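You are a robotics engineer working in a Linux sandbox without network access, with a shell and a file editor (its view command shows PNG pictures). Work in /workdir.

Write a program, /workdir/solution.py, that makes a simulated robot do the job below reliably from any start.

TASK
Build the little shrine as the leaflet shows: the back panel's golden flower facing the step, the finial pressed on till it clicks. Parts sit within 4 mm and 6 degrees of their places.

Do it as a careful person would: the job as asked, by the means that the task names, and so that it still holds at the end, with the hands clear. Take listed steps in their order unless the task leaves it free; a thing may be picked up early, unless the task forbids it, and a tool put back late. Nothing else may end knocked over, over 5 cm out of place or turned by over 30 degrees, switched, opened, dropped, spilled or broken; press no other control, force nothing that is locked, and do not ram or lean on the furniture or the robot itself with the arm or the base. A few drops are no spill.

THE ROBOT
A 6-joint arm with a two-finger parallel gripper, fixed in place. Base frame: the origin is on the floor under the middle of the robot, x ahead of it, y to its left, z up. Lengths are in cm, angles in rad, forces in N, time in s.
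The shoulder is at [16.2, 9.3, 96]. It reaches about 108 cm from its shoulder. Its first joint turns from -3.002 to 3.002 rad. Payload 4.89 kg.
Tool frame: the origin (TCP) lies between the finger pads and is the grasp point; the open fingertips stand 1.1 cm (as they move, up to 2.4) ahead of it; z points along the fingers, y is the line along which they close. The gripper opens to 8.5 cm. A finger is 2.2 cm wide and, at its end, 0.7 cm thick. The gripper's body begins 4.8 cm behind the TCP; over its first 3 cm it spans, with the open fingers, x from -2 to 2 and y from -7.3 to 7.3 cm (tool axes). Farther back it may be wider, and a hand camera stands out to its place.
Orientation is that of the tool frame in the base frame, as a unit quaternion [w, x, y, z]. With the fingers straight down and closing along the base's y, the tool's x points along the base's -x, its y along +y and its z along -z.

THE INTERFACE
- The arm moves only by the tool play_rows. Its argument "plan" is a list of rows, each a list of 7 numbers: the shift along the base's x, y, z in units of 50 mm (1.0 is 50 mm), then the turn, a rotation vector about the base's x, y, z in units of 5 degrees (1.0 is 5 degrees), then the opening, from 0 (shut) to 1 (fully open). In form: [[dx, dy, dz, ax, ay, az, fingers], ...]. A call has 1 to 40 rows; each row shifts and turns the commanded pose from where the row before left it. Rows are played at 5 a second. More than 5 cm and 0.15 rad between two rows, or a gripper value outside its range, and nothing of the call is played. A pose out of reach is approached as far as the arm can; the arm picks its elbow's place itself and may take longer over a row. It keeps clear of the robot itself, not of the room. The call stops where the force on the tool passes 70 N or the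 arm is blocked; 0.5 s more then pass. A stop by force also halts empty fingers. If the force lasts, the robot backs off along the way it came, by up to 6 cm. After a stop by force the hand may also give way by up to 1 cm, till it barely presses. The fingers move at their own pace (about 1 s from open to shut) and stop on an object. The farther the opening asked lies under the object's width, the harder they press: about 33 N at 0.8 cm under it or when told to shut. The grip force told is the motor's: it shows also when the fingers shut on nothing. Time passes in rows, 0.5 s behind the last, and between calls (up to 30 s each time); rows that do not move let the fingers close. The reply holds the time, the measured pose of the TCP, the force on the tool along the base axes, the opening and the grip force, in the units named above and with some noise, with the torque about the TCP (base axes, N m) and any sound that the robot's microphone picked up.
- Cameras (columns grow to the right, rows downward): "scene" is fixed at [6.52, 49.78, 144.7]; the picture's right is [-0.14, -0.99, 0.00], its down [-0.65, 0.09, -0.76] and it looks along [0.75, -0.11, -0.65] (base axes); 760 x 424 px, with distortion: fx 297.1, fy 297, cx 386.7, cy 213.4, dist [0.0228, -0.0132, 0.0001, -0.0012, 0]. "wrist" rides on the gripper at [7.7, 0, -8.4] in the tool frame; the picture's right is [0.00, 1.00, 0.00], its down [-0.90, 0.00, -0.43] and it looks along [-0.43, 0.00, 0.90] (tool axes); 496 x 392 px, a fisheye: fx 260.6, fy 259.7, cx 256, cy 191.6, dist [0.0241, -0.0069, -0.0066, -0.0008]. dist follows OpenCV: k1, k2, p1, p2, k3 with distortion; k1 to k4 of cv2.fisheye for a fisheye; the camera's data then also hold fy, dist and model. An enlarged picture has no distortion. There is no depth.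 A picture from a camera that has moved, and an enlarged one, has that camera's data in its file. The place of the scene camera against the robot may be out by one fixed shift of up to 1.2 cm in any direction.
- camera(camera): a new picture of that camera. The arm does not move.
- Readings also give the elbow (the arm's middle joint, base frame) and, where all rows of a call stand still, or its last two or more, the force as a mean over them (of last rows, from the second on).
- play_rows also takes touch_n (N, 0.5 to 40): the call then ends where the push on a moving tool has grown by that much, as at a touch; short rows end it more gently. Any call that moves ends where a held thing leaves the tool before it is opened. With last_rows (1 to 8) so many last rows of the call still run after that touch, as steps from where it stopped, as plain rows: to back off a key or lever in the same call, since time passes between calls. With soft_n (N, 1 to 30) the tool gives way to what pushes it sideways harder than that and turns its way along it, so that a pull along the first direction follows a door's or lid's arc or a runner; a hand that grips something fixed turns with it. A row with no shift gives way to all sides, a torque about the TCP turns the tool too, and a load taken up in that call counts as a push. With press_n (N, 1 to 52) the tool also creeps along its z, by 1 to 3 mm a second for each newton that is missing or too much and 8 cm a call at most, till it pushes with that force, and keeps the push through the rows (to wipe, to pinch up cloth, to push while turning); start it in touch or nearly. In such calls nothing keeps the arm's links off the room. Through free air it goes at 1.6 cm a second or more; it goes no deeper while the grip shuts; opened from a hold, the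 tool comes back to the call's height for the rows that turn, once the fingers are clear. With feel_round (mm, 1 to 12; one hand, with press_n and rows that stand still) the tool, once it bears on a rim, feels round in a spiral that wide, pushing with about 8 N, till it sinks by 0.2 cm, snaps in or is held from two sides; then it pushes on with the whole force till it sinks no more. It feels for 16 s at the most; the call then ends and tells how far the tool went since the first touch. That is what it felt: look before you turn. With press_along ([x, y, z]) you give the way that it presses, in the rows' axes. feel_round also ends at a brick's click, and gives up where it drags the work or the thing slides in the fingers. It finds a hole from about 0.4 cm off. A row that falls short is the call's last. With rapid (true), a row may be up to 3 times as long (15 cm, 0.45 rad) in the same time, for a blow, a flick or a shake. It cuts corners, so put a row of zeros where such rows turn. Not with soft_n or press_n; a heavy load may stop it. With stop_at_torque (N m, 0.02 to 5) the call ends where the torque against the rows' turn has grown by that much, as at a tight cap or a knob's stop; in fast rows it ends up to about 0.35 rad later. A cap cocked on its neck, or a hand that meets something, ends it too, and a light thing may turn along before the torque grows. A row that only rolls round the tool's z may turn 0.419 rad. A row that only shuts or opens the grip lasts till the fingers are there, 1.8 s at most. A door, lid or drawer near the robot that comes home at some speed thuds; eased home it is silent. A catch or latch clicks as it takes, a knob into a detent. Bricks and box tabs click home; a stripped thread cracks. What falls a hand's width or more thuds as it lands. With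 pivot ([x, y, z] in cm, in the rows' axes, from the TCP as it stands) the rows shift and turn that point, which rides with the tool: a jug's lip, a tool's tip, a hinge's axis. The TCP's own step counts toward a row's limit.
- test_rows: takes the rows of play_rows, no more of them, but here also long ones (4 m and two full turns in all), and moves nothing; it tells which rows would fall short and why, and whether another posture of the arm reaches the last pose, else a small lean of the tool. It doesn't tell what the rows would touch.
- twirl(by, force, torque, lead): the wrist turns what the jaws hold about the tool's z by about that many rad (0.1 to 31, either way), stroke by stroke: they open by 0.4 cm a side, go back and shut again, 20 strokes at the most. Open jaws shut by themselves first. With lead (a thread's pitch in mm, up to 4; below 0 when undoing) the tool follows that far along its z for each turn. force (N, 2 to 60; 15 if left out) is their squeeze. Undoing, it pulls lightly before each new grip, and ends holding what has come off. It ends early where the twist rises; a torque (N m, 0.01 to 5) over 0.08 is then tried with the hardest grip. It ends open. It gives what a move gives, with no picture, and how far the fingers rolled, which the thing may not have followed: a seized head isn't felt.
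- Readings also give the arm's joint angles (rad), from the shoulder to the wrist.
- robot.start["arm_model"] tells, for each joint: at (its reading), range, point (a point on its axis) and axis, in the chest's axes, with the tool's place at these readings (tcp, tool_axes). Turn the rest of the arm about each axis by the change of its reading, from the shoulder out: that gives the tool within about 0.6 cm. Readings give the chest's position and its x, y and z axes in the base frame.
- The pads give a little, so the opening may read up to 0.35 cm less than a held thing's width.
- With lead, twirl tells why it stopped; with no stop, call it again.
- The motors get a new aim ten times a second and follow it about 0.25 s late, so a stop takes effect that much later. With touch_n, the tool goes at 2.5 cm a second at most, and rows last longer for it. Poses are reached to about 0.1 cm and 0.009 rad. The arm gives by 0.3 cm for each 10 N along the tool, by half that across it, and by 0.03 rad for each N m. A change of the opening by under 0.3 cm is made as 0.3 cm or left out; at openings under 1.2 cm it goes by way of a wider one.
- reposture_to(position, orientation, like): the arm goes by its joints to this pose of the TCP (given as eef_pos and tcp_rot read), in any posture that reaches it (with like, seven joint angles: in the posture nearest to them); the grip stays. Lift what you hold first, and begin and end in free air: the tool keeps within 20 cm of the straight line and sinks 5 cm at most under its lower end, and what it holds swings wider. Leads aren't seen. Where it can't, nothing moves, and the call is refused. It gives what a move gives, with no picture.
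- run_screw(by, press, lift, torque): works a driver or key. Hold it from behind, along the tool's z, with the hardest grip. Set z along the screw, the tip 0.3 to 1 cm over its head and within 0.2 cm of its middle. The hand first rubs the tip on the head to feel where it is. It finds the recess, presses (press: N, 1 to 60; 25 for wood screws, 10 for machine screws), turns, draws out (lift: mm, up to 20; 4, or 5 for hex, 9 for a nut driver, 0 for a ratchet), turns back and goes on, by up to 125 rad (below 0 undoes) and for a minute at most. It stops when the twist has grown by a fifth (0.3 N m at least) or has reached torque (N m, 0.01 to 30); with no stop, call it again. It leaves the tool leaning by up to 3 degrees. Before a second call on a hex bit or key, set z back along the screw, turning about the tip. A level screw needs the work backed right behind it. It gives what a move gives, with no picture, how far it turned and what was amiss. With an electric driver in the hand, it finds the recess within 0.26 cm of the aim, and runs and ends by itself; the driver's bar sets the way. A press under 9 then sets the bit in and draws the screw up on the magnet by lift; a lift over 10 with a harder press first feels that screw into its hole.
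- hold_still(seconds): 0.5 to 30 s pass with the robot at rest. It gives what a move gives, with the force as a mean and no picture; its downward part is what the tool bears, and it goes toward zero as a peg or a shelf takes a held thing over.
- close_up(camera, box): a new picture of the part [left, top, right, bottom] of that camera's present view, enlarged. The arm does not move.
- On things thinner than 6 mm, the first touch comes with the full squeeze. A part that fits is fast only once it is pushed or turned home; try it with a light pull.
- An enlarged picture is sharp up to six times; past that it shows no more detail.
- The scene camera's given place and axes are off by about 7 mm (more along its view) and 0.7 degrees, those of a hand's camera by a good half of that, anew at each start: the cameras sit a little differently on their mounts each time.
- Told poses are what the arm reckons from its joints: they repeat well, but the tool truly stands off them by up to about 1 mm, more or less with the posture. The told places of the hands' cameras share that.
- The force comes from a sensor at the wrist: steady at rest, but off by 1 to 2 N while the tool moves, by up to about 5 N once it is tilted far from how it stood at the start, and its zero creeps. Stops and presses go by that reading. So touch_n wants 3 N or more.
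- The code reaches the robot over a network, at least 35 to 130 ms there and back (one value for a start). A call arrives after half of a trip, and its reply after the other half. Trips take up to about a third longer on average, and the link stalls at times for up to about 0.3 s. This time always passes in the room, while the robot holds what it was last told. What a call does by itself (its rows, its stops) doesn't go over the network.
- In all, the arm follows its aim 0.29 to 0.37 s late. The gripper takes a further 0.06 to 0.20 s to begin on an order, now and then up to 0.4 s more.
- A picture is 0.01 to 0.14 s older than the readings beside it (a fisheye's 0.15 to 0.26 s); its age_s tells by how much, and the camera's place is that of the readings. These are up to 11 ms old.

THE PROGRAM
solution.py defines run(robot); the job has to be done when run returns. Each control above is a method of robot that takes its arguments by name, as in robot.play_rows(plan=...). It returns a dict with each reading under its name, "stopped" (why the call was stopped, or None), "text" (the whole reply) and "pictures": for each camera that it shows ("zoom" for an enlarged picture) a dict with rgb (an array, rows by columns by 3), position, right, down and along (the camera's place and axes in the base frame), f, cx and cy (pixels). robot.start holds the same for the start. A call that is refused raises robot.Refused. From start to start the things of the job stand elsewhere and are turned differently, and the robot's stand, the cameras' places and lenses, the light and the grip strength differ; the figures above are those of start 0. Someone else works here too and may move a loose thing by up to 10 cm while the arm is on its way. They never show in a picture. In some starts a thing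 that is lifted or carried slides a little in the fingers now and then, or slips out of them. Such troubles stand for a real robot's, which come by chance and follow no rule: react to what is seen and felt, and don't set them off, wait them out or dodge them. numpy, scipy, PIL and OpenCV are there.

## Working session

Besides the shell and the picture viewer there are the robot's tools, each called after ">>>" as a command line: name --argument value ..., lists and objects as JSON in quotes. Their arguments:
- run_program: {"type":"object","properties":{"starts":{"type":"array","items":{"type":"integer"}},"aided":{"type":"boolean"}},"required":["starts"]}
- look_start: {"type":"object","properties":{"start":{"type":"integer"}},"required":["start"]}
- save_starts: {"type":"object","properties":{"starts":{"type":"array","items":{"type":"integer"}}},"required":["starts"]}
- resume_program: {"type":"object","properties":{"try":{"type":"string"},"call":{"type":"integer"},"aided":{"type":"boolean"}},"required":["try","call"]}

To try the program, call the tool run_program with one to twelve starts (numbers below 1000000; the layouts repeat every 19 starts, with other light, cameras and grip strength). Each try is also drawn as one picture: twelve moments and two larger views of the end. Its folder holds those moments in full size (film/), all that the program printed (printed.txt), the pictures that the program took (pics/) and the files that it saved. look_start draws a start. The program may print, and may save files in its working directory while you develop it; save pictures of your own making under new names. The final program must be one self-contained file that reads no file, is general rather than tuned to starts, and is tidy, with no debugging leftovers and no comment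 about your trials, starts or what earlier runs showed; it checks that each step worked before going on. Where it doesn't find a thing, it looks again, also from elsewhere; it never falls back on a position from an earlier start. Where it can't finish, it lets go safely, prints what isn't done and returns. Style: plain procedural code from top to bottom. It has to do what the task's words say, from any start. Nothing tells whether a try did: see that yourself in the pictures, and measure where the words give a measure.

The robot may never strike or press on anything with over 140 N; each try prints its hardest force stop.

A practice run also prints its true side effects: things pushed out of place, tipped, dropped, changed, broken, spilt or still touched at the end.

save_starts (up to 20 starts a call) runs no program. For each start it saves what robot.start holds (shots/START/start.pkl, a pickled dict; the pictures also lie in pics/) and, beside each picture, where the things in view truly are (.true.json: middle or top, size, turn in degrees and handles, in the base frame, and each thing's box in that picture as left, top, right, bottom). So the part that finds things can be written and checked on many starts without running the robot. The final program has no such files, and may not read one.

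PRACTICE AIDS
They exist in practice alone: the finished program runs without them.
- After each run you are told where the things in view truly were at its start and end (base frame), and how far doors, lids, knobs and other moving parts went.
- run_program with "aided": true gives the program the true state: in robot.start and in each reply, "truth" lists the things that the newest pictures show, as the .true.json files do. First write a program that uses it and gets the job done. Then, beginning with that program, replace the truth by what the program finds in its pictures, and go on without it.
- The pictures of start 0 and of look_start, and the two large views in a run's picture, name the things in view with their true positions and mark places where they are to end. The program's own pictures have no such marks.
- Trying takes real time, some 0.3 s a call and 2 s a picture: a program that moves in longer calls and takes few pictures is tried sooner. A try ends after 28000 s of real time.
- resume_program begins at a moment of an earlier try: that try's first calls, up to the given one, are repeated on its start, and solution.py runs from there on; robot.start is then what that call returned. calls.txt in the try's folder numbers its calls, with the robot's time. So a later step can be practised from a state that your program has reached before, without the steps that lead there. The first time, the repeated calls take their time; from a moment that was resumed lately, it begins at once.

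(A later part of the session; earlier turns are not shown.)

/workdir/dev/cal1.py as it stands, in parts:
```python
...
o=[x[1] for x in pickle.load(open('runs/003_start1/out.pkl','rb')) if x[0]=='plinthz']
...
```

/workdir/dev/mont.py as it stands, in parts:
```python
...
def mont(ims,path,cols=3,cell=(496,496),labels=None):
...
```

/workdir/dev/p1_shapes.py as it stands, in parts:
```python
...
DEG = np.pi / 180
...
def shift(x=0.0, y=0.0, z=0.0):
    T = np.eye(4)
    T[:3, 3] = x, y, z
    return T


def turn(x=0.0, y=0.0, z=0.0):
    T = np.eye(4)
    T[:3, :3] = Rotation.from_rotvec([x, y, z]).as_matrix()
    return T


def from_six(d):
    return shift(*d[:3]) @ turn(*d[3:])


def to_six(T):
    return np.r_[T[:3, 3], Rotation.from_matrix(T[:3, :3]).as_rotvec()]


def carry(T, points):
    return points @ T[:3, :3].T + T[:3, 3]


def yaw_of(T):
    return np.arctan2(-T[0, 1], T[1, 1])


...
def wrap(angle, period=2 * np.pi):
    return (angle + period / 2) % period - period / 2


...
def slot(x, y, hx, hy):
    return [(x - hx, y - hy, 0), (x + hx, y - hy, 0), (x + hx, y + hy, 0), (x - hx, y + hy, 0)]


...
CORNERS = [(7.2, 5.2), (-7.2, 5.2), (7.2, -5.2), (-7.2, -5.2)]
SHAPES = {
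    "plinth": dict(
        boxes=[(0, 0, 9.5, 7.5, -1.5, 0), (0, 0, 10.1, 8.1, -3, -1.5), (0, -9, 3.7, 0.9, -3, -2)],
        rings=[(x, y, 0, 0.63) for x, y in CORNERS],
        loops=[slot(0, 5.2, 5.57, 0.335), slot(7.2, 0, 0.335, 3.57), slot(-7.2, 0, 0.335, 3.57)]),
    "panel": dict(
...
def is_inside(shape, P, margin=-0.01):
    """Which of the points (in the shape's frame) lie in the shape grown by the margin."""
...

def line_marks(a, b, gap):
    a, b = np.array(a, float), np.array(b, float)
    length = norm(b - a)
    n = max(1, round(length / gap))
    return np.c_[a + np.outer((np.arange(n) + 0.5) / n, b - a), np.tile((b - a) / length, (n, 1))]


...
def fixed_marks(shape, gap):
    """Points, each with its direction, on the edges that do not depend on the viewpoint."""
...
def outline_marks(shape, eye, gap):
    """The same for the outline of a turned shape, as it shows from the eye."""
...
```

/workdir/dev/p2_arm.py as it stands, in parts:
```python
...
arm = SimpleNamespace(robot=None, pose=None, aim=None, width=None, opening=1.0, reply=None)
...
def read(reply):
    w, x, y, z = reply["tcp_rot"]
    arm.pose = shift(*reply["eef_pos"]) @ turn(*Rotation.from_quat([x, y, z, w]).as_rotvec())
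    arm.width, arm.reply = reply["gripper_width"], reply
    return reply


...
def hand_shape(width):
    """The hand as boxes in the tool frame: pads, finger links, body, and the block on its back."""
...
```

```bash
cd /workdir; cat dev/p2_arm.py; cat dev/collect.py; cat dev/vis0.py; cat dev/mont.py
```

```text
# ---------------------------------------------------------------- the arm

BASE_AXIS = np.array([6.0, 0.0, 96.0])
UPPER_ARM, FOREARM, SIDE_OFFSET, WRIST_LINK, HAND_LENGTH = 42.5, 39.2, 13.4, 10.0, 24.2
FULL_OPENING = 8.5

arm = SimpleNamespace(robot=None, pose=None, aim=None, width=None, opening=1.0, reply=None)


def reachable(T, spare=0.5):
    """Whether the arm gets the tool to this pose with some cm of its stretch to spare."""
    x, z = T[:3, 0], T[:3, 2]
    wrist = T[:3, 3] - HAND_LENGTH * z - BASE_AXIS
    away = np.hypot(*wrist[:2])
    if away < 25:
        return False
    swing = np.arctan2(wrist[1], wrist[0]) - np.arcsin(SIDE_OFFSET / away)
    side = np.array([-np.sin(swing), np.cos(swing), 0])
    link = np.cross(z, side)
    if norm(link) < 0.35:
        return False
    link /= norm(link)
    stretch = norm(wrist - WRIST_LINK * link - SIDE_OFFSET * side)
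    roll = np.arctan2(np.cross(-link, x) @ z, -link @ x)
    return 25 < stretch < UPPER_ARM + FOREARM - spare and abs(roll) < 2.95


def read(reply):
    w, x, y, z = reply["tcp_rot"]
    arm.pose = shift(*reply["eef_pos"]) @ turn(*Rotation.from_quat([x, y, z, w]).as_rotvec())
    arm.width, arm.reply = reply["gripper_width"], reply
    return reply


def between(A, B, stride):
    """Poses along the straight way from A to B; the heading never passes the wrist's stop."""
    a, b = yaw_of(A), yaw_of(B)
    start = turn(z=-a) @ shift(*-A[:3, 3]) @ A
    lean = to_six(turn(z=-b) @ shift(*-B[:3, 3]) @ B @ inv(start))[3:]
    way = B[:3, 3] - A[:3, 3]
    n = int(np.ceil(max(1, norm(way) / stride - 1e-6, (abs(b - a) + norm(lean)) / 0.14)))
    return [shift(*A[:3, 3] + way * s) @ turn(z=a + (b - a) * s) @ turn(*lean * s) @ start
            for s in np.arange(1, n + 1) / n]


def play(poses, **options):
    """Lead the tool through the poses; says whether it got to the last one."""
    for first in range(0, len(poses), 40):
        rows = []
        for T in poses[first:first + 40]:
            change = np.r_[(T - arm.aim)[:3, 3] / 5, to_six(T @ inv(arm.aim))[3:] / (5 * DEG), arm.opening]
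            rows.append(change.tolist())
            arm.aim = T
        reply = read(arm.robot.play_rows(plan=rows, **options))
        miss = to_six(inv(arm.aim) @ arm.pose)
        if reply["stopped"] or (first + 40 >= len(poses) and (norm(miss[:3]) > 0.15 or norm(miss[3:]) > DEG)):
            arm.aim = arm.pose
            return False
    return True


def go(*stops, stride=4.0, **options):
    """Go from stop to stop in straight lines, pausing at each."""
    poses, last = [], arm.aim
    for T in stops:
        poses += between(last, T, stride) + [T, T]
        last = T
    return play(poses, **options)


def grip(width):
    arm.opening = float(np.clip(width / FULL_OPENING, 0, 1))
    play([arm.aim] * 3)


def tip_length(width):
    """How far the fingertips stand ahead of the TCP at this opening."""
    return 1.1 + 5.36 * (np.sqrt(1 - ((width / 2 - 0.5) / 5.715) ** 2) - 0.754)


def hand_shape(width):
    """The hand as boxes in the tool frame: pads, finger links, body, and the block on its back."""
    tip, half = tip_length(width), width / 2
    boxes = [(0, 0, 2.0, 4.2, -10, -4.8), (0, 0, 3.8, 3.8, -16, -9.5), (-4.3, 0, 1.2, 1.7, -12.5, -8.4)]
    for s in (-1, 1):
        boxes += [(0, s * (half + 0.35), 1.1, 0.35, tip - 3.8, tip),
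                  (0, s * (half + 1.0), 0.8, 0.4, tip - 3.8, tip - 0.5),
                  (0, s * (half + 1.5), 1.5, 1.5, tip - 6.0, tip - 3.3),
                  (0, s * (4.0 + half * 0.1), 1.9, 2.6 + half * 0.1, -8.5, -4.0)]
    return dict(boxes=boxes)


import pickle
CAM=None
def campose(pic):
    T=shift(*pic['position']); T[:3,:3]=Rotation.from_matrix(np.c_[pic['right'],pic['down'],pic['along']]).as_matrix(); return T
def zoom(robot,P,radius):
    lens=robot.start['pictures']['wrist']; X=carry(inv(arm.pose@CAM),np.array(P))
    th=np.arctan2(np.hypot(*X[:2]),X[2]); td=th*(1+np.polyval(np.r_[lens['dist'][::-1],0],th**2))
    c=np.array([lens['cx'],lens['cy']])+lens['f']*td*X[:2]/np.hypot(*X[:2]); h=max(41,lens['f']*np.arctan(radius/norm(X)))
    b=np.clip(np.r_[c-h,c+h],0,[496,392]*2)
    return robot.close_up(camera='wrist',box=[int(x) for x in b])['pictures']['zoom']
def run(robot):
    global CAM
    arm.robot=robot; read(robot.start); arm.aim=arm.pose
    CAM=inv(arm.pose)@campose(robot.start['pictures']['wrist'])
    out=[]
    def mv(T):
        hi=lambda A: shift(z=max(0,98-A[2,3]))@A
        a=hi(arm.aim); b=hi(T)
        while not reachable(a): a=shift(-1)@a
        while not reachable(b): b=shift(-1)@b
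        ok=go(a,b,T); 
        if not ok: print('short',to_six(inv(T)@arm.pose).round(3))
    def shot(tag,P,r):
        pic=zoom(robot,P,r); out.append(dict(tag=tag,pic=pic,tool=arm.pose,width=arm.width,P=np.array(P)))
    def wide(P,r,dist):
        P=np.array(P); az=np.arctan2(P[1],P[0]-6)
        for tilt in range(10,60,5):
            R=hand_turn(az,tilt*DEG); d=hand_turn(az,(tilt+13)*DEG)[:3,2]
            T=shift(*(P-dist*d-carry(R,CAM[:3,3])))@R
            if reachable(T): break
        mv(T); shot('wide',P,r)
    wide([78,8,76],25,50)
    tr=robot.camera(camera='scene')['truth']+robot.camera(camera='wrist')['truth']
    T={}
    for t in tr:
        if t not in T.setdefault(t['name'],[]) and all(k['centre']!=t['centre'] for k in T[t['name']]): T[t['name']].append(t)
    def tp(n,i=0):
        t=T[n][i]; return shift(t['centre'][0],t['centre'][1],t['foot_top_z'][0])@turn(z=t['yaw']*DEG)
    PL=tp('shrine plinth')@shift(0,.9,3)
    for az,tilt in((90,15),(0,10),(-90,-40)):
        R=hand_turn(yaw_of(PL)+az*DEG,tilt*DEG); d=hand_turn(yaw_of(PL)+az*DEG,(tilt+20)*DEG)[:3,2]
        Tt=shift(*(PL[:3,3]-28*d-carry(R,CAM[:3,3])))@R
        while not reachable(Tt): Tt=shift(-1)@Tt
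        mv(Tt); shot('cal',PL[:3,3],13)
    wide(carry(PL,np.array([-26,0,0])),18,42); wide(carry(PL,np.array([27,0,0])),18,42)
    for kind,n,i,az,tilt,ref,w,back,r in [('panel','painted back panel',0,0,15,8.3,.6,7,8),('rail','green side rail',0,0,15,3.4,.6,7,5.5),('pillar','shrine pillar',0,45,20,10.2,2.2,7,6.5),
        ('roof','shrine roof',0,-90,-45,3.15,5.6,10,12),('tier','square tower tier',0,-90,-45,1.8,4.6,7,4.5),('dome','ribbed tower dome',0,-90,-45,1.8,4.1,7,4),('finial','small tower finial',0,-90,-45,2,1.9,7,3.5)]:
        P=tp(n,i); G=P@shift(z=ref)@hand_turn(az*DEG,tilt*DEG)@shift(z=1.1-tip_length(w))
        pass
        L=G@shift(z=-back)
        while not reachable(L): L=shift(-1)@L
        mv(L); shot(kind,carry(P,np.array([0,0,T[n][i]['size'][2]/2])),r)
    pickle.dump((out,T),open('out.pkl','wb'))
import numpy as np, cv2
from scipy.spatial.transform import Rotation as Rot
def pose(p=(0,0,0),R=None):
    T=np.eye(4); T[:3,3]=p
    if R is not None: T[:3,:3]=R
    return T
def Rz(a): return Rot.from_rotvec([0,0,a]).as_matrix()
def step(d): return pose(d[:3],Rot.from_rotvec(d[3:6]).as_matrix())
def ap(T,P): return P@T[:3,:3].T+T[:3,3]
inv=np.linalg.inv
def campose(pic): return pose(pic['position'],Rot.from_matrix(np.c_[pic['right'],pic['down'],pic['along']]).as_matrix())
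def proj(pic,C,P):
    X=ap(inv(C),P); return X[...,:2]/X[...,2:]*pic['f']+[pic['cx'],pic['cy']]
def ray(pic,C,uv): 
    d=C[:3,:3]@np.array([(uv[0]-pic['cx'])/pic['f'],(uv[1]-pic['cy'])/pic['f'],1]); return d
def back(pic,C,uv,z):
    d=ray(pic,C,uv); return C[:3,3]+d*(z-C[2,3])/d[2]
def line(a,b,gap):
    a,b=np.array(a,float),np.array(b,float); L=np.linalg.norm(b-a); n=max(1,int(round(L/gap)))
    return np.c_[a+np.outer((np.arange(n)+.5)/n,b-a),np.tile((b-a)/L,(n,1))]
def ring(x,y,z,r,gap):
    n=max(10,int(2*np.pi*r/gap)); a=np.arange(n)*2*np.pi/n; c,s=np.cos(a),np.sin(a)
    return np.c_[x+r*c,y+r*s,z+0*a,-s,c,0*a]
def loop(pts,gap): return np.vstack([line(a,b,gap) for a,b in zip(pts,pts[1:]+pts[:1])])
def inside(m,P):
    hit=np.zeros(P.shape[:-1],bool)
    for x,y,hx,hy,z0,z1 in m.get('boxes',[]):
        hit|=(abs(P[...,0]-x)<hx-.01)&(abs(P[...,1]-y)<hy-.01)&(P[...,2]>z0+.002)&(P[...,2]<z1-.002)
    if 'lathe' in m:
        z,r=np.array(m['lathe']).T
        hit|=np.hypot(P[...,0],P[...,1])<np.interp(P[...,2],z,r,left=0,right=0)-.015
    return hit
STEPS=np.r_[np.geomspace(.04,1,14),np.arange(1.3,16,.35)]
def edges(m,eye,gap):
    E=[]
    for x,y,hx,hy,z0,z1 in m.get('boxes',[]):
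        c=[(x-hx,y-hy),(x+hx,y-hy),(x+hx,y+hy),(x-hx,y+hy)]
        E+=[loop([(*k,z) for k in c],gap) for z in (z0,z1)]+[line((*k,z0),(*k,z1),gap) for k in c]
    prof=m.get('lathe',[]); rho,phi=np.hypot(*eye[:2]),np.arctan2(eye[1],eye[0]); lim=[]
    for (z0,r0),(z1,r1) in zip(prof,prof[1:]):
        c=(r0+(r1-r0)/(z1-z0)*(eye[2]-z0))/max(rho,1e-6); lim.append(c)
        if abs(c)<1 and z1-z0>.02:
            for a in (phi+np.arccos(c),phi-np.arccos(c)):
                E.append(line((r0*np.cos(a),r0*np.sin(a),z0),(r1*np.cos(a),r1*np.sin(a),z1),gap))
    for i,(z,r) in enumerate(prof):
        K=ring(0,0,z,r,gap)
        if i in m.get('smooth',()):
            c=np.cos(np.arctan2(K[:,1],K[:,0])-phi); K=K[(c>lim[i-1])!=(c>lim[i])]
        E.append(K)
    E+=[ring(*k,gap) for k in m.get('rings',[])]+[loop(k,gap) for k in m.get('loops',[])]
    E=np.vstack(E); d=eye-E[:,:3]; d/=np.linalg.norm(d,axis=1)[:,None]
    return E[~inside(m,E[:,None,:3]+STEPS[:,None]*d[:,None]).any(1)]
def draw(pic,C,m,T,gap=.15,k=2,im=None):
    if im is None: im=cv2.resize(pic['rgb'],None,fx=k,fy=k,interpolation=cv2.INTER_CUBIC)
    E=edges(m,ap(inv(T),C[:3,3]),gap)
    for u,v in (proj(pic,C,ap(T,E[:,:3]))+.5)*k-.5:
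        if abs(u)<5000 and abs(v)<5000: cv2.circle(im,(int(round(u*16)),int(round(v*16))),12,(0,255,255),-1,cv2.LINE_AA,4)
    return im
def match(pic,C,m,T,gap,reach):
    E=edges(m,ap(inv(T),C[:3,3]),gap); P=ap(T,E[:,:3]); uv=proj(pic,C,P); t=proj(pic,C,ap(T,E[:,:3]+.01*E[:,3:]))-uv
    t/=np.linalg.norm(t,axis=1)[:,None]; n=np.c_[-t[:,1],t[:,0]]
    h,w=pic['rgb'].shape[:2]; ok=(uv>4).all(1)&(uv<[w-5,h-5]).all(1); E,uv,t,n=E[ok],uv[ok],t[ok],n[ok]
    if 'L' not in pic: pic['L']=cv2.GaussianBlur(np.log(pic['rgb'].astype(np.float32)+25),(0,0),.7)
    s=np.arange(-reach-1.5,reach+1.6,.5); G=0
    for o in (-1.5,0,1.5):
        q=(uv[:,None]+s[:,None]*n[:,None]+o*t[:,None]).astype(np.float32); G=G+cv2.remap(pic['L'],q[...,0],q[...,1],cv2.INTER_LINEAR,borderMode=cv2.BORDER_REPLICATE)/3
    g=np.linalg.norm(G[:,2:]-G[:,:-2],axis=2); s=s[2:-2]
    a,b,c=g[:,:-2],g[:,1:-1],g[:,2:]
    sc=np.where((b>=a)&(b>c),np.sqrt(b),0)*np.exp(-.5*(s/reach*1.3)**2); j=sc.argmax(1); i=np.arange(len(j))
    a,b,c=a[i,j],b[i,j],c[i,j]
    off=s[j]+.5*np.clip(.5*(a-c)/np.minimum(a-2*b+c,-1e-9),-1,1)
    return E[:,:3],uv+off[:,None]*n,n,np.clip((b-.02)/.08,0,1)*(sc[i,j]>0),off
import sys,pickle,numpy as np
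from PIL import Image,ImageDraw
def mont(ims,path,cols=3,cell=(496,496),labels=None):
    rows=(len(ims)+cols-1)//cols
    W=Image.new('RGB',(cols*cell[0],rows*cell[1]))
    for i,im in enumerate(ims):
        im=Image.fromarray(np.ascontiguousarray(im).astype(np.uint8)) if isinstance(im,np.ndarray) else im.copy()
        s=min(cell[0]/im.width,cell[1]/im.height)
        if abs(s-1)>0.01: im=im.resize((int(im.width*s),int(im.height*s)),Image.LANCZOS)
        if labels: ImageDraw.Draw(im).text((3,3),str(labels[i]),fill=(0,255,255))
        W.paste(im,((i%cols)*cell[0],(i//cols)*cell[1]))
    W.save(path)
```

```bash
cd /workdir; cat > /tmp/v.py <<'E'
import sys,pickle; sys.path.insert(0,'dev')
from mont import mont
out,T=pickle.load(open('runs/006_start7/out.pkl','rb'))
mont([o['pic']['rgb'] for o in out][:12],'/tmp/a.png',cols=4,cell=(400,400),labels=[o['tag'] for o in out])
print({k:(v if k!='rgb' else v.shape) for k,v in out[0]['pic'].items() if k!='truth'})
E
python /tmp/v.py; cat dev/cal1.py; ls start0/pics runs/006_start7
```

```text
{'position': array([ 58.59,   5.9 , 122.03]), 'right': array([-0.1065,  0.9943, -0.0023]), 'down': array([0.8088, 0.088 , 0.5815]), 'along': array([ 0.5784,  0.0601, -0.8135]), 'f': 413.0, 'cx': 247.8, 'cy': 377.2, 'age_s': 0.184, 'rgb': (496, 496, 3)}
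import sys; sys.path.insert(0,'dev')
from vis0 import *; from mont import *
from scipy.optimize import least_squares
o=[x[1] for x in pickle.load(open('runs/003_start1/out.pkl','rb')) if x[0]=='plinthz']
# hole centres by blob, bundle adjust
obs=[]
for p in o:
    g=cv2.GaussianBlur(p['rgb'][...,0].astype(np.float32),(0,0),.7); bg=cv2.medianBlur(p['rgb'][...,0].copy(),61).astype(np.float32)
    n,l,st,ce=cv2.connectedComponentsWithStats((g<.62*bg).astype(np.uint8))
    C=campose(p)
    for i in range(1,n):
        if 100<st[i,4]<700 and .7<st[i,2]/st[i,3]<1.4 and st[i,4]/st[i,2]/st[i,3]>.6:
            P=back(p,C,ce[i],77); q=Rz(np.radians(41))@(P-[72.7,12.4,77])
            if abs(abs(q[0])-7.4)<1.2 and abs(q[1])<8: obs.append((p,ce[i],np.sign(q[:2]))); print(np.round(q,2),st[i,4],end=' ')
    print()
def res(x):
    T=pose([x[0],x[1],77],Rz(x[2])); M=step(x[3:9])
    return np.concatenate([proj(p,campose(p)@M,ap(T,np.array([s[0]*x[9],s[1]*x[10],0])))-uv for p,uv,s in obs])
r=least_squares(res,[73,13,-.7,0,0,0,0,0,0,7.4,5.2]); print(np.round(r.x,4),np.degrees(r.x[[2,6,7,8]]),np.round(r.fun,1))
x=r.x; T=pose([x[0],x[1],77],Rz(x[2])); M=step(x[3:9]); np.save('/tmp/M1.npy',M); np.save('/tmp/T1.npy',T)
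ims=[]
for p in o[:3]:
    X,Y=np.meshgrid(np.arange(-11,11,.025),np.arange(10,-12,-.025)); uv=proj(p,campose(p)@M,ap(T,np.stack([X,Y,0*X],-1))).astype(np.float32)
    ims.append(cv2.remap(p['rgb'],uv[...,0],uv[...,1],cv2.INTER_CUBIC))
im=ims[0][...,0].astype(float)
def cross(pr,c):
    g=np.abs(np.diff(pr)); return [round(float((c[i]+c[i+1])/2),3) for i in range(3,len(g)-3) if g[i]==g[i-3:i+4].max() and g[i]>5]
xs,ys=X[0],Y[:,0]
for k in range(3):
    im=ims[k][...,:2].astype(float).sum(2)/1.5
    for y in (-5.2,0,5.2): j=np.argmin(abs(ys-y)); print('y',y,cross(im[j-2:j+3].mean(0),xs))
    for xx in (-7.4,0,7.4): j=np.argmin(abs(xs-xx)); print('x',xx,cross(im[:,j-2:j+3].mean(1),ys))
runs/006_start7:
calls.txt
film
film.png
out.pkl
pics
printed.txt
solution.py

start0/pics:
000_scene.json
000_scene.png
000_wrist.json
000_wrist.png
```

View /tmp/a.png

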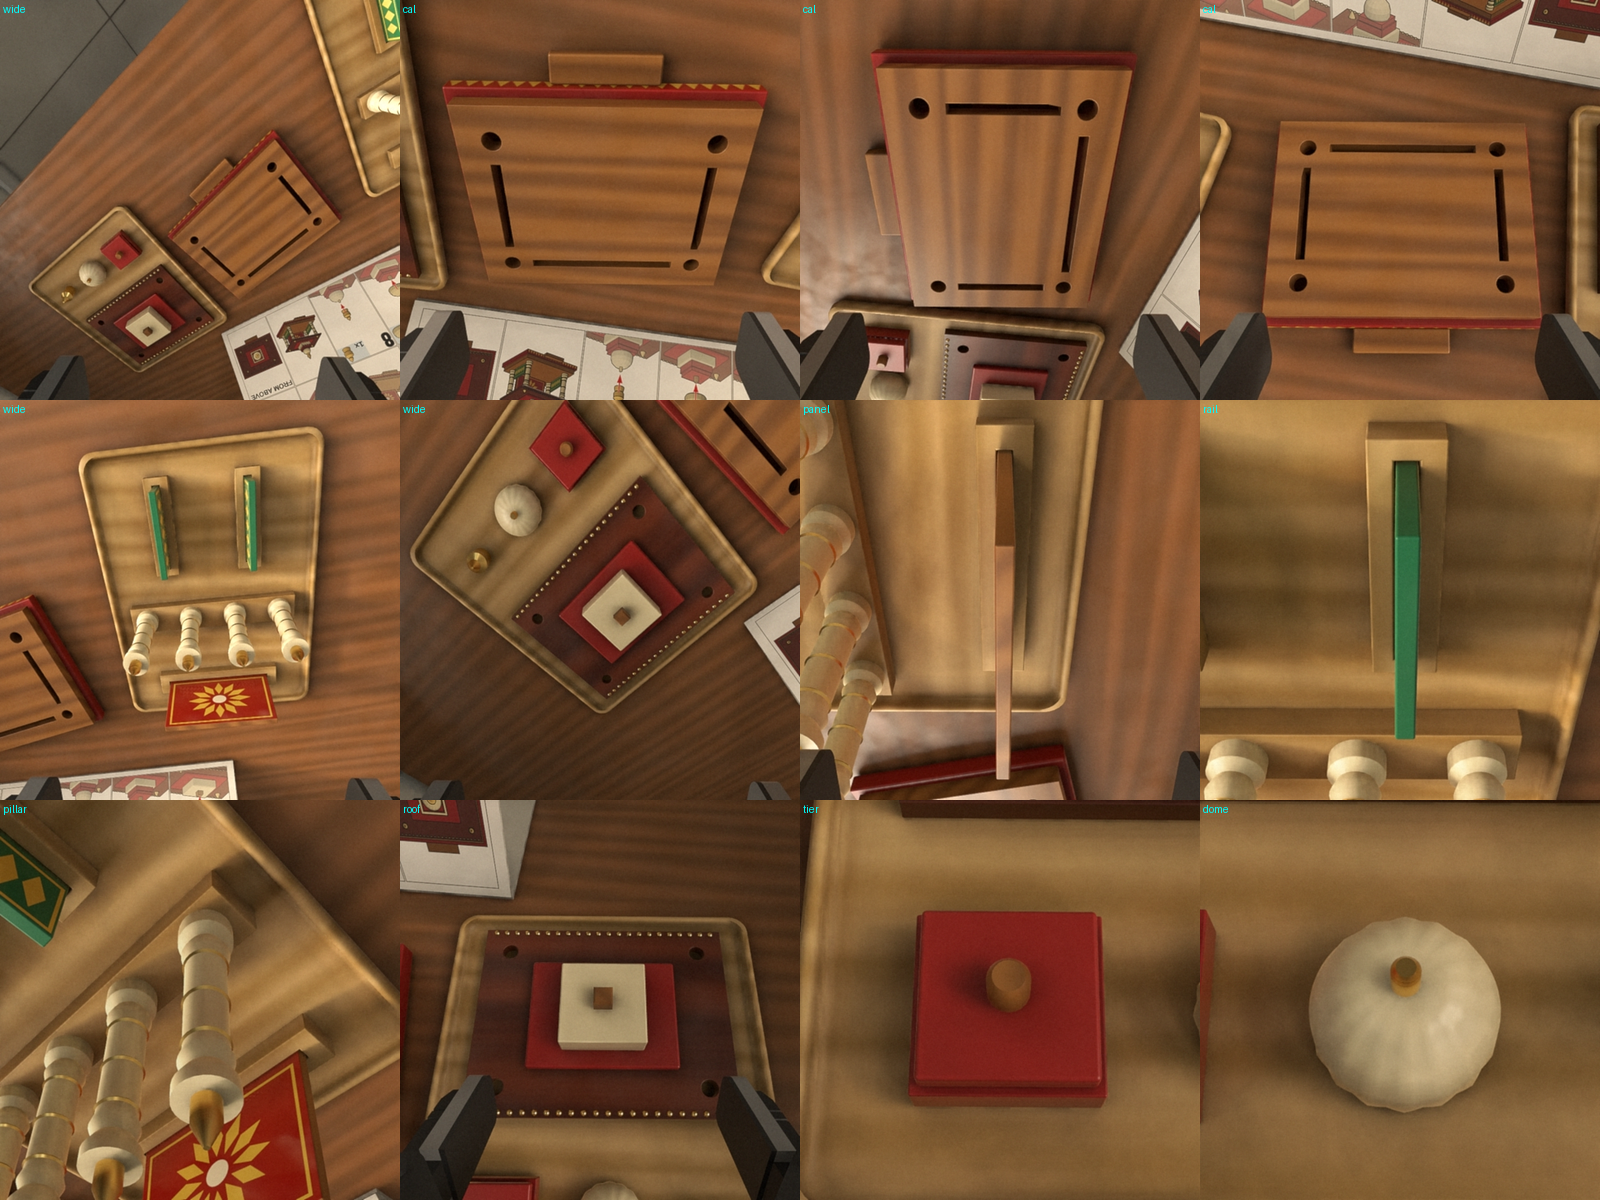

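View /workdir/start0/pics/000_scene.png

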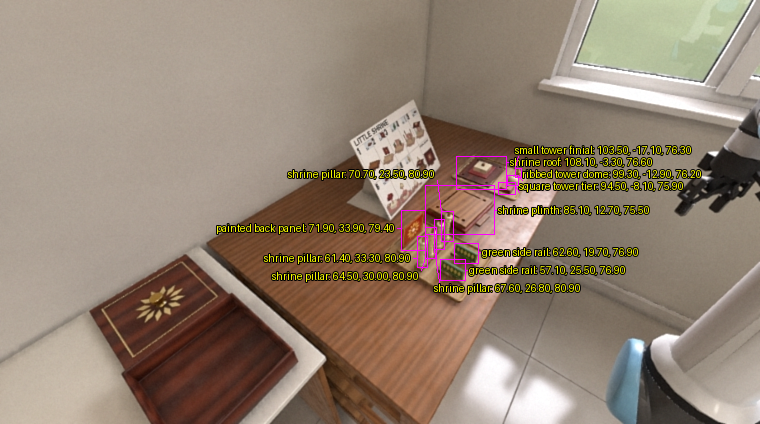

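```bash
cd /workdir; python - <<'E'
s=open('dev/p1_shapes.py').read()
s=s.replace('''        boxes=[(0, 0, 9.5, 7.5, -1.5, 0), (0, 0, 10.1, 8.1, -3, -1.5), (0, -9, 3.7, 0.9, -3, -2)],
        rings=[(x, y, 0, 0.63) for x, y in CORNERS],
        loops=[slot(0, 5.2, 5.57, 0.335), slot(7.2, 0, 0.335, 3.57), slot(-7.2, 0, 0.335, 3.57)]),''',
'''        boxes=[(0, 0, 9.5, 7.5, -1.65, 0), (0, 0, 10.1, 8.1, -3, -1.65), (0, -9, 3.5, 0.9, -3, -2.1)],
        rings=[(x, y, 0, 0.62) for x, y in CORNERS],
        loops=[slot(0, 5.2, 5.56, 0.33), slot(7.2, 0, 0.33, 3.56), slot(-7.2, 0, 0.33, 3.56)]),''')
s=s.replace('''def line_marks(''','''def is_hidden(shape, P, eye, margin):
    """From which of the points the shape blocks the way to the eye (all in the shape's frame)."""
    way = eye - P + 1e-9

    def crossing(x, y, hx, hy, z0, z1):
        a = (np.array([x - hx, y - hy, z0]) - margin - P) / way
        b = (np.array([x + hx, y + hy, z1]) + margin - P) / way
        return np.minimum(a, b).max(1).clip(min=0), np.maximum(a, b).min(1).clip(max=1)

    hidden = np.zeros(len(P), bool)
    for box in shape.get("boxes", ()):
        hidden |= np.less(*crossing(*box))
    if "lathe" in shape:
        zs, radii = np.array(shape["lathe"]).T
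        enter, leave = crossing(0, 0, radii.max(), radii.max(), zs[0], zs[-1])
        near = enter < leave
        steps = enter[near, None] + np.outer((leave - enter)[near], np.linspace(0.1, 1, 20) ** 2)
        hidden[near] |= is_inside(shape, P[near, None] + steps[..., None] * way[near, None], margin).any(1)
    return hidden


def line_marks(''')
open('dev/p1_shapes.py','w').write(s)
E
cat > dev/p3_vision.py <<'E'
# ---------------------------------------------------------------- seeing

DIRECTIONS = 12

camera = SimpleNamespace(lens=None, place=None, error=np.eye(4))


def told_pose(picture):
    axes = np.c_[picture["right"], picture["down"], picture["along"]]
    return shift(*picture["position"]) @ turn(*Rotation.from_matrix(axes).as_rotvec())


def make_view(picture, width):
    told = told_pose(picture)
    tool = told @ inv(camera.place)
    tone = cv2.GaussianBlur(np.log(picture["rgb"].astype(np.float32) + 25), (0, 0), 0.7)
    return SimpleNamespace(rgb=picture["rgb"], tone=tone, f=picture["f"], middle=(picture["cx"], picture["cy"]),
                           told=told, tool=tool, hand=(hand_shape(width), tool))


def take_view(point, radius):
    """An enlarged picture of the hand camera that takes in this much round the point."""
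    lens = camera.lens
    P = carry(inv(arm.pose @ camera.place @ camera.error), np.array(point))
    angle = np.arctan2(np.hypot(*P[:2]), P[2])
    bent = angle * np.polyval([*lens["dist"][::-1], 1], angle ** 2)
    height, width = lens["rgb"].shape[:2]
    half = np.clip(lens["f"] * np.arctan(radius / norm(P)), 41, height / 2)
    middle = np.array([lens["cx"], lens["cy"]]) + lens["f"] * bent * P[:2] / (np.hypot(*P[:2]) + 1e-9)
    middle = np.clip(middle, half, np.array([width, height]) - half)
    box = [int(k) for k in (*(middle - half), *(middle + half))]
    return make_view(arm.robot.close_up(camera="wrist", box=box)["pictures"]["zoom"], arm.width)


def project(view, P, error=None):
    Q = carry(inv(view.told @ (camera.error if error is None else error)), P)
    return Q[..., :2] / np.maximum(Q[..., 2:], 0.1) * view.f + view.middle


def pixels_per_cm(view, T):
    return view.f / norm(T[:3, 3] - view.told[:3, 3])


def seen_marks(view, shape, T, gap, others=(), lowest=-np.inf):
    """The shape's edge points that the view should show, with their pixels and their normals there."""
    eye = (view.told @ camera.error)[:3, 3]
    own_eye = carry(inv(T), eye)
    marks = np.vstack([fixed_marks(shape, gap), *outline_marks(shape, own_eye, gap)])
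    marks = marks[(marks[:, 2] > lowest) & ~is_hidden(shape, marks[:, :3], own_eye, -0.012)]
    for other, place in (view.hand, *others):
        back = inv(place)
        marks = marks[~is_hidden(other, carry(back @ T, marks[:, :3]), carry(back, eye), 0.06)]
    at = project(view, carry(T, marks[:, :3]))
    along = project(view, carry(T, marks[:, :3] + 0.01 * marks[:, 3:])) - at
    length = norm(along, axis=1)
    keep = ((at > 4).all(1) & (at < np.array(view.tone.shape[1::-1]) - 5).all(1)
            & (length > 0.002 * pixels_per_cm(view, T)))
    return marks[keep, :3], at[keep], along[keep, ::-1] / length[keep, None] * [-1, 1]


def find_edges(view, at, normal, reach):
    """For each pixel the way along its normal to the likeliest edge, and how clear that edge is."""
    steps = np.arange(-reach - 1, reach + 1.1, 0.5)
    tone = 0
    for side in (-1.5, 0, 1.5):
        Q = at[:, None] + steps[:, None] * normal[:, None] + side * normal[:, None, ::-1] * [1, -1]
        tone = tone + cv2.remap(view.tone, Q.astype(np.float32), None, cv2.INTER_LINEAR,
                                borderMode=cv2.BORDER_REPLICATE) / 3
    slope, steps = norm(tone[:, 2:] - tone[:, :-2], axis=2), steps[2:-2]
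    a, b, c = slope[:, :-2], slope[:, 1:-1], slope[:, 2:]
    merit = ((b >= a) & (b > c)) * np.sqrt(b) * np.exp(-0.85 * (steps / reach) ** 2)
    best = np.arange(len(at)), merit.argmax(1)
    a, b, c = a[best], b[best], c[best]
    way = steps[best[1]] + 0.5 * np.clip(0.5 * (a - c) / np.minimum(a - 2 * b + c, -1e-9), -1, 1)
    return way, np.clip((b - 0.02) / 0.06, 0, 1) * (merit[best] > 0)


def match(view, shape, T, reach, others=(), lowest=-np.inf):
    """Pair the shape's edge points with the picture's edges within reach (cm)."""
    scale = pixels_per_cm(view, T)
    gap = float(2 ** np.round(np.log2(5 / scale)))
    P, at, normal = seen_marks(view, shape, T, gap, others, lowest)
    if not len(P):
        return SimpleNamespace(P=P, at=at, normal=normal, weight=np.zeros(0), hits=np.zeros(0))
    way, clear = find_edges(view, at, normal, max(2.5, round(reach * scale)))
    slack = max(0.9, 0.035 * scale)
    return SimpleNamespace(P=P, at=at + way[:, None] * normal, normal=normal, slack=slack,
                           weight=clear * np.sqrt(gap) / slack, hits=clear * np.exp(-0.5 * (way / slack) ** 2))


def misfit(view, pairs, T, error=None):
    return ((project(view, carry(T, pairs.P), error) - pairs.at) * pairs.normal).sum(1) * pairs.weight


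def fit(views, shape, T, doubt, others=(), lowest=-np.inf, reach=0.25, prior=None):
    """Refine a pose on the pictures' edges, within the doubt (per axis of the shape) about the prior.

    Returns the pose and the share of the shape's edges that the pictures confirm."""
    prior = T if prior is None else prior
    d = to_six(inv(prior) @ T)
    for share in (1, 0.6, 0.35, 0.2):
        pairs = [match(view, shape, T, reach * share, others, lowest) for view in views]
        for _ in range(3):
            def errors(d):
                return np.concatenate([misfit(v, k, prior @ from_six(d)) for v, k in zip(views, pairs)])
            now = errors(d)
            slopes = np.array([errors(d + 1e-4 * axis) - now for axis in np.eye(6)]) / 1e-4
            trust = 10 / (1 + (now / (0.3 + share)) ** 2) ** 2
            stiff = np.diag(1 / np.square(doubt))
            d = d - np.linalg.solve(slopes * trust @ slopes.T + stiff, slopes * trust @ now + stiff @ d)
        T = prior @ from_six(d)
    hits = np.concatenate([match(view, shape, T, 0, others, lowest).hits for view in views])
    return T, hits.sum() / (len(hits) + 5)


def edge_maps(view, slack):
    """Per direction, how clearly an edge lies within the slack (pixels), less the clutter round it."""
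    gx, gy = (cv2.Sobel(view.tone, cv2.CV_32F, *k) / 8 for k in ((1, 0), (0, 1)))
    xx, xy, yy = (gx * gx).sum(2), (gx * gy).sum(2), (gy * gy).sum(2)
    maps, size = [], 2 * int(slack) + 1
    for angle in np.arange(DIRECTIONS) * np.pi / DIRECTIONS:
        c, s = float(np.cos(angle)), float(np.sin(angle))
        across = np.sqrt(abs(c * c * xx + 2 * c * s * xy + s * s * yy))
        along = np.sqrt(abs(s * s * xx - 2 * c * s * xy + c * c * yy))
        edge = np.clip((across - 1.5 * along - 0.01) / 0.06, 0, 1)
        edge = cv2.GaussianBlur(cv2.dilate(edge, np.ones((size, size))), (0, 0), 0.5 * slack)
        maps.append(np.pad((edge - 0.8 * cv2.GaussianBlur(edge, (0, 0), 4 * slack + 3))[1:-1, 1:-1], 1))
    return np.array(maps)


def scan(view, shape, poses, shifts, step, others=(), lowest=-np.inf):
    """Try each pose with each of the shifts; returns every pose at its best shift, the likeliest first."""
    maps = edge_maps(view, max(1, 0.6 * step * pixels_per_cm(view, poses[0])))
    height, width = maps.shape[1:]
    back = inv(view.told @ camera.error)
    moves = (shifts @ back[:3, :3].T).astype(np.float32)
    found = []
    for T in poses:
        P, _, normal = seen_marks(view, shape, T, 0.25, others, lowest)
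        if len(P) < 12:
            continue
        some = np.linspace(0, len(P) - 1, min(len(P), 150)).astype(int)
        Q = carry(back @ T, P[some]).astype(np.float32)
        layer = np.round(np.arctan2(normal[some, 1], normal[some, 0]) / np.pi * DIRECTIONS).astype(int) % DIRECTIONS
        zoom = np.float32(view.f) / (Q[:, 2] + moves[:, 2:])
        u = ((Q[:, 0] + moves[:, :1]) * zoom + np.float32(view.middle[0] + 0.5)).clip(0, width - 1).astype(int)
        v = ((Q[:, 1] + moves[:, 1:2]) * zoom + np.float32(view.middle[1] + 0.5)).clip(0, height - 1).astype(int)
        scores = maps[layer, v, u].sum(1) / (len(some) + 15)
        found.append((scores.max(), shift(*shifts[scores.argmax()]) @ T))
    return [T for _, T in sorted(found, key=lambda k: -k[0])]


def grid(half, step, axes=np.eye(3)[:2]):
    """Shifts over a square in the plane of the two axes."""
    line = np.arange(-int(half / step + 1e-6), int(half / step + 1e-6) + 1) * step
    return np.stack(np.meshgrid(line, line), -1).reshape(-1, 2) @ axes
E
cat > dev/off.py <<'E'
import sys,pickle,time,glob,types
sys.path.insert(0,'/workdir/dev')
from mont import mont
for f in ('p1_shapes','p2_arm','p3_vision'): exec(open(f'/workdir/dev/{f}.py').read())
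np.set_printoptions(precision=3,suppress=True,linewidth=170)
NAMES=dict(plinth='shrine plinth',pillar='shrine pillar',rail='green side rail',panel='painted back panel',roof='shrine roof',tier='square tower tier',dome='ribbed tower dome',finial='small tower finial')
def tp(T,k,i=0):
    t=T[NAMES[k]][i]; P=shift(t['centre'][0],t['centre'][1],t['foot_top_z'][0])@turn(z=t['yaw']*DEG)
    return P@shift(0,.9,3) if k=='plinth' else P
def load(path):
    out,T=pickle.load(open(path,'rb'))
    camera.place=inv(out[0]['tool'])@told_pose(out[0]['pic']); camera.error=np.eye(4)
    return [make_view(o['pic'],o['width']) for o in out],T
def draw(view,items,k=1,gap=.15):
    im=cv2.resize(view.rgb,None,fx=k,fy=k,interpolation=cv2.INTER_CUBIC)
    for it in items:
        P,at,n=seen_marks(view,SHAPES[it[0]],it[1],gap,*it[2:])
        for u,v in (at+.5)*k-.5: cv2.circle(im,(int(round(u*16)),int(round(v*16))),9,(0,255,255),-1,cv2.LINE_AA,4)
    return im
RUNS=sorted(glob.glob('/workdir/runs/00[56]_start*/out.pkl'))
E
cat > /tmp/t1.py <<'E'
exec(open('/workdir/dev/off.py').read())
FLAT=[1,1,.1,.003,.003,.1]
def calibrate(views,T):
    d=np.r_[np.zeros(6),to_six(camera.error)]; T0=T
    doubt=np.array([1,1,.1,.002,.002,.1,.5,.5,.5,.01,.01,.01])
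    return
for r in RUNS:
    V,T=load(r); t=time.time()
    P=tp(T,'plinth')
    poses=[shift(78+x,8+y,77)@turn(z=a) for x,y,_ in grid(12,12) for a in np.arange(0,360,5)*DEG]
    c=scan(V[0],SHAPES['plinth'],poses,grid(6,.5),.6)
    t1=time.time()-t
    res=[fit([V[0]],SHAPES['plinth'],k,[1,1,.7,.01,.01,.1],reach=.6) for k in c[:5]]
    print(r[-20:],round(t1,1),round(time.time()-t,1),[(round(q,2),round(norm((k-P)[:3,3]),1),round(wrap(yaw_of(k)-yaw_of(P))/DEG)) for k,q in res])
E
python /tmp/t1.py | sed 's/np.float64//g'
```

```text
s/005_start0/out.pkl 1.5 1.5 [((0.81), (0.8), -1), ((0.64), (0.7), -2), ((0.68), (0.7), 179), ((0.47), (0.7), 3), ((0.52), (0.7), 177)]
/005_start10/out.pkl 1.5 1.5 [((0.8), (1.0), 1), ((0.5), (1.0), -2), ((0.63), (1.1), -179), ((0.51), (1.0), 4), ((0.57), (1.7), 1)]
/006_start12/out.pkl 1.5 1.5 [((0.81), (0.7), -1), ((0.6), (1.0), -1), ((0.74), (0.7), 179), ((0.49), (0.6), 3), ((0.47), (0.2), -5)]
/006_start15/out.pkl 1.5 1.5 [((0.83), (1.2), 1), ((0.82), (1.2), 1), ((0.74), (1.2), -179), ((0.73), (1.1), -179), ((0.44), (25.7), 3)]
/006_start17/out.pkl 1.5 1.5 [((0.86), (0.3), 0), ((0.7), (0.4), -180), ((0.46), (0.2), -4), ((0.53), (0.6), 3), ((0.45), (0.9), 1)]
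s/006_start6/out.pkl 1.5 1.6 [((0.76), (0.4), 0), ((0.61), (0.4), -2), ((0.63), (0.7), -180), ((0.56), (0.4), 178), ((0.45), (0.4), 5)]
s/006_start7/out.pkl 1.5 1.6 [((0.83), (0.4), -1), ((0.54), (0.5), 1), ((0.64), (0.3), 179), ((0.49), (0.4), -179), ((0.4), (0.4), -6)]
s/006_start9/out.pkl 1.6 1.6 [((0.91), (0.5), 0), ((0.8), (0.5), -180), ((0.48), (0.4), -2), ((0.43), (0.5), 4), ((0.38), (0.5), 177)]
```

```bash
cd /workdir; python - <<'E'
import pickle,numpy as np
for s in range(0,19,3):
    d=pickle.load(open(f'shots/{s}/start.pkl','rb')); print(s,d['eef_pos'],d['chest position'],d['arm_model'].keys() if s==0 else '', [ (j['point']) for j in d['arm_model']['joints']][:2] if 'joints' in d['arm_model'] else '')
s=open('dev/p3_vision.py').read()
a=s.index('def match('); b=s.index('def edge_maps(')
s=s[:a]+'''def match(view, shape, T, reach, others=(), lowest=-np.inf):
    """Pair the shape's edge points with the picture's edges within reach (cm)."""
    scale = pixels_per_cm(view, T)
    gap = float(2 ** np.round(np.log2(5 / scale)))
    P, at, normal = seen_marks(view, shape, T, gap, others, lowest)
    way, clear = find_edges(view, at, normal, max(2.5, round(reach * scale))) if len(P) else np.zeros((2, 0))
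    slack = max(0.9, 0.035 * scale)
    return SimpleNamespace(view=view, P=P, at=at + way[:, None] * normal, normal=normal,
                           weight=10 * gap * clear / slack ** 2, spread=np.full(len(P), slack + 0.5 * reach * scale),
                           hits=clear * np.exp(-0.5 * (way / slack) ** 2))


def adjust(pairings, prior, d, doubt, rounds=3):
    """Robust least squares for d: the pose's change from the prior and, if d is longer, the camera's error."""
    def misses(d):
        T, error = prior @ from_six(d[:6]), from_six(d[6:]) if len(d) > 6 else None
        return np.concatenate([((project(k.view, carry(T, k.P), error) - k.at) * k.normal).sum(1) for k in pairings])

    weight, spread = np.concatenate([(k.weight, k.spread) for k in pairings], axis=1)
    stiff = np.diag(1 / np.square(doubt))
    for left in range(rounds, 0, -1):
        now = misses(d)
        slopes = np.array([misses(d + 1e-4 * axis) - now for axis in np.eye(len(d))]) / 1e-4
        pull = slopes * weight / (1 + (now / (spread * 1.5 ** max(0, left - 3))) ** 2) ** 2
        d = d - np.linalg.solve(pull @ slopes.T + stiff, pull @ now + stiff @ d)
    return d


def fit(views, shape, T, doubt, others=(), lowest=-np.inf, reach=0.25, prior=None):
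    """Refine a pose on the pictures' edges, within the doubt (per axis of the shape) about the prior.

    Returns the pose and the share of the shape's edges that the pictures confirm."""
    prior = T if prior is None else prior
    d = to_six(inv(prior) @ T)
    for share in (1, 1, 0.6, 0.3, 0.1):
        d = adjust([match(view, shape, T, reach * share, others, lowest) for view in views], prior, d, doubt)
        T = prior @ from_six(d)
    hits = np.concatenate([match(view, shape, T, 0, others, lowest).hits for view in views])
    return T, hits.sum() / (len(hits) + 5)


'''+s[b:]
open('dev/p3_vision.py','w').write(s)
E
cat >> dev/off.py <<'E'
def cal(V,P,verbose=False):
    S=SHAPES['plinth']; prs=[]; qs=[]
    for v in V:
        c=scan(v,S,[P@turn(z=a*DEG) for a in (-2,0,2,178,180,182)],grid(2,.2),.3)
        r=[fit([v],S,k,[1,1,.7,.01,.01,.1],reach=.3) for k in c[:4]]
        k,q=max(r,key=lambda x:x[1]); qs.append([round(float(x[1]),2) for x in r])
        prs.append(match(v,S,k,0))
    P=shift(*k[:2,3],77)@turn(z=yaw_of(k))
    d=adjust(prs,P,np.zeros(12),[2,2,.03,.002,.002,.1,.5,.5,.5,.01,.01,.01],14)
    camera.error=from_six(d[6:]); P=P@from_six(d[:6])
    if verbose: print(qs,d[6:9],d[9:]/DEG,[round(float(match(v,S,P,0).hits.mean()),2) for v in V])
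    return P
E
cat > /tmp/t1.py <<'E'
exec(open('/workdir/dev/off.py').read())
for r in RUNS:
    V,T=load(r); t=time.time()
    P=tp(T,'plinth')
    poses=[shift(78+x,8+y,77)@turn(z=a) for x,y,_ in grid(12,12) for a in np.arange(0,360,5)*DEG]
    c=scan(V[0],SHAPES['plinth'],poses,grid(6,.5),.6)
    res=[fit([V[0]],SHAPES['plinth'],k,[1,1,.7,.01,.01,.1],reach=.6) for k in c[:5]]
    print(r[-20:],round(time.time()-t,1),[(round(q,2),round(norm((k-P)[:3,3]),1),round(wrap(yaw_of(k)-yaw_of(P))/DEG)) for k,q in res])
    k=max(res,key=lambda x:x[1])[0]
    Q=cal(V[1:4],k,True); print('   ',to_six(inv(P)@Q), fit([V[0]],SHAPES['plinth'],Q,[1,1,.05,.002,.002,.1])[0][:3,3]-Q[:3,3])
E
python /tmp/t1.py | sed 's/np.float64//g'
```

```text
0 [50.41, -28.58, 98.99] [0.01, 0.0, 96.0] dict_keys(['at', 'range', 'point', 'axis', 'slides', 'tcp', 'tool_axes']) 
3 [44.21, -7.35, 104.74] [-0.01, -0.01, 96.01]  
6 [52.92, 18.43, 101.41] [-0.0, 0.01, 95.99]  
9 [54.03, 14.9, 104.61] [-0.01, 0.0, 96.0]  
12 [61.32, -7.88, 102.05] [0.01, -0.0, 95.99]  
15 [51.85, 25.14, 100.4] [0.01, -0.01, 96.02]  
18 [50.62, 8.44, 106.52] [-0.0, 0.01, 95.98]  
s/005_start0/out.pkl 2.1 [((0.83), (0.8), -1), ((0.83), (0.8), -1), ((0.72), (0.9), 179), ((0.63), (1.2), 0), ((0.72), (0.8), 179)]
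[[0.77, 0.64, 0.78, 0.78], [0.82, 0.82, 0.82, 0.72], [0.86, 0.86, 0.73, 0.86]] [-0.166  0.384 -0.465] [-0.178 -0.028  1.226] [0.76, 0.8, 0.85]
    [-0.033 -0.037  0.058 -0.004  0.006 -0.028] [ 0.106 -0.101 -0.073]
/005_start10/out.pkl 2.0 [((0.81), (1.0), 1), ((0.8), (1.0), 1), ((0.62), (1.0), -179), ((0.7), (1.0), 1), ((0.54), (1.9), 1)]
[[0.74, 0.74, 0.6, 0.75], [0.78, 0.76, 0.8, 0.68], [0.83, 0.83, 0.5, 0.83]] [-0.155  0.567  0.242] [-0.331 -0.11   0.841] [0.74, 0.79, 0.83]
    [ 0.041 -0.011  0.07  -0.002  0.002 -0.   ] [ 0.014  0.068 -0.002]
/006_start12/out.pkl 2.0 [((0.82), (0.7), -1), ((0.78), (0.8), 0), ((0.73), (0.6), 179), ((0.77), (0.7), 0), ((0.63), (0.3), -3)]
[[0.77, 0.68, 0.7, 0.68], [0.83, 0.69, 0.83, 0.84], [0.84, 0.84, 0.84, 0.69]] [-0.372 -0.091  0.612] [-0.366  0.291 -0.2  ] [0.75, 0.83, 0.84]
    [ 0.053  0.007  0.08  -0.006 -0.006 -0.004] [0.089 0.018 0.071]
/006_start15/out.pkl 2.0 [((0.84), (1.2), 1), ((0.84), (1.2), 1), ((0.74), (1.2), -179), ((0.74), (1.2), -179), ((0.44), (25.4), 4)]
[[0.73, 0.74, 0.63, 0.74], [0.76, 0.76, 0.76, 0.65], [0.89, 0.89, 0.74, 0.89]] [-0.13   0.19   0.786] [-0.171 -0.44  -0.214] [0.74, 0.75, 0.88]
    [-0.062 -0.02   0.001 -0.001  0.001  0.01 ] [-0.064  0.069 -0.013]
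/006_start17/out.pkl 2.0 [((0.85), (0.3), 0), ((0.73), (0.3), -180), ((0.53), (0.4), -4), ((0.86), (0.3), 0), ((0.52), (1.0), 1)]
[[0.77, 0.75, 0.66, 0.72], [0.83, 0.84, 0.8, 0.73], [0.89, 0.89, 0.74, 0.89]] [0.107 0.221 0.288] [-0.286 -0.225  0.723] [0.71, 0.8, 0.87]
    [ 0.024  0.048  0.065 -0.006 -0.002 -0.013] [ 0.133 -0.041 -0.109]
s/006_start6/out.pkl 1.9 [((0.79), (0.5), 0), ((0.79), (0.6), 0), ((0.71), (0.6), 180), ((0.62), (0.5), 179), ((0.5), (0.3), 3)]
[[0.74, 0.74, 0.64, 0.75], [0.79, 0.79, 0.66, 0.8], [0.88, 0.88, 0.74, 0.74]] [ 0.004  0.036 -0.135] [0.139 0.165 0.392] [0.77, 0.79, 0.88]
    [ 0.082 -0.048 -0.003 -0.002 -0.001 -0.004] [ 0.077 -0.096 -0.124]
s/006_start7/out.pkl 1.8 [((0.84), (0.4), -1), ((0.84), (0.4), -1), ((0.75), (0.5), 179), ((0.63), (0.6), 180), ((0.45), (0.5), -5)]
[[0.75, 0.74, 0.65, 0.73], [0.82, 0.83, 0.83, 0.71], [0.89, 0.89, 0.75, 0.89]] [-0.19   0.106 -0.428] [-0.146  0.167 -0.523] [0.75, 0.82, 0.9]
    [ 0.018  0.018  0.025 -0.008 -0.005 -0.004] [-0.049 -0.045  0.042]
s/006_start9/out.pkl 2.2 [((0.91), (0.4), 0), ((0.8), (0.4), -180), ((0.91), (0.4), 0), ((0.65), (0.5), 1), ((0.49), (0.5), 178)]
[[0.77, 0.77, 0.7, 0.73], [0.77, 0.77, 0.77, 0.65], [0.84, 0.84, 0.71, 0.84]] [-0.312 -0.094  0.115] [-0.656  0.101 -0.492] [0.77, 0.75, 0.81]
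    [ 0.068 -0.068 -0.061 -0.006 -0.006  0.016] [ 0.056 -0.214 -0.012]
```

```bash
cd /workdir; cat dev/dims.py; cat > /tmp/t2.py <<'E'
exec(open('/workdir/dev/off.py').read())
V,T=load(RUNS[6]); P=cal(V[1:4],tp(T,'plinth'))
ims=[draw(v,[('plinth',P)],k=2,gap=.25)[100:900] for v in V[1:3]]
mont(ims,'/tmp/a.png',cols=2,cell=(992,800))
E
python /tmp/t2.py
```

```text
import sys; sys.path.insert(0,'dev')
from vis0 import *; from mont import *
from scipy.spatial import cKDTree
def fitdims(build,par,views,T0,free=(0,1,5),its=(8,6,4,3,2,2,2),gap=.12,prior=.1):
    keys=list(par); x=np.r_[np.zeros(6*len(T0)),[par[k] for k in keys]]; x0=x.copy(); nT=len(T0)
    act=[6*t+i for t in range(nT) for i in free]+list(range(6*nT,len(x)))
    def un(x): return build(**dict(zip(keys,x[6*nT:]))),[T@step(x[6*t:6*t+6]) for t,T in enumerate(T0)]
    for reach in its:
        m,T=un(x); obs=[match(p,C,m,T[t],gap,reach) for p,C,t in views]
        def res(x):
            m,T=un(x); out=[]
            for (p,C,t),(E,uv,n,w,off) in zip(views,obs):
                F=edges(m,ap(inv(T[t]),C[:3,3]),gap/2); j=cKDTree(np.c_[F[:,:3]]).query(E)[1]
                Q=F[j,:3]+((E-F[j,:3])*F[j,3:]).sum(1)[:,None]*F[j,3:]
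                out.append(((proj(p,C,ap(T[t],Q))-uv)*n).sum(1))
            return np.concatenate(out)
        r=res(x); w=np.concatenate([o[3] for o in obs]); J=np.stack([np.clip((res(x+np.eye(len(x))[i]*.004)-r)/.004,-400,400) for i in act],1)
        d=np.zeros(len(act)); pr=np.array([1/3 if i<6*nT else 1/prior for i in act])*3
        for k in range(8):
            W=w/(1+((r+J@d)/(reach/4))**2)
            d=np.linalg.solve(J.T@(J*W[:,None])+np.diag(pr**2),-J.T@(W*r)-pr**2*(x-x0)[act])
        x[act]+=d
    m,T=un(x); print({k:round(float(v),3) for k,v in zip(keys,x[6*nT:])},'med',np.median(abs(r[w>.3])).round(2))
    for t in T: print('  pose',t[:3,3].round(2),np.degrees(Rot.from_matrix(t[:3,:3]).as_rotvec()).round(2))
    return m,T
def P(x,y,z,a): return pose([x,y,z],Rz(np.radians(a)))
```

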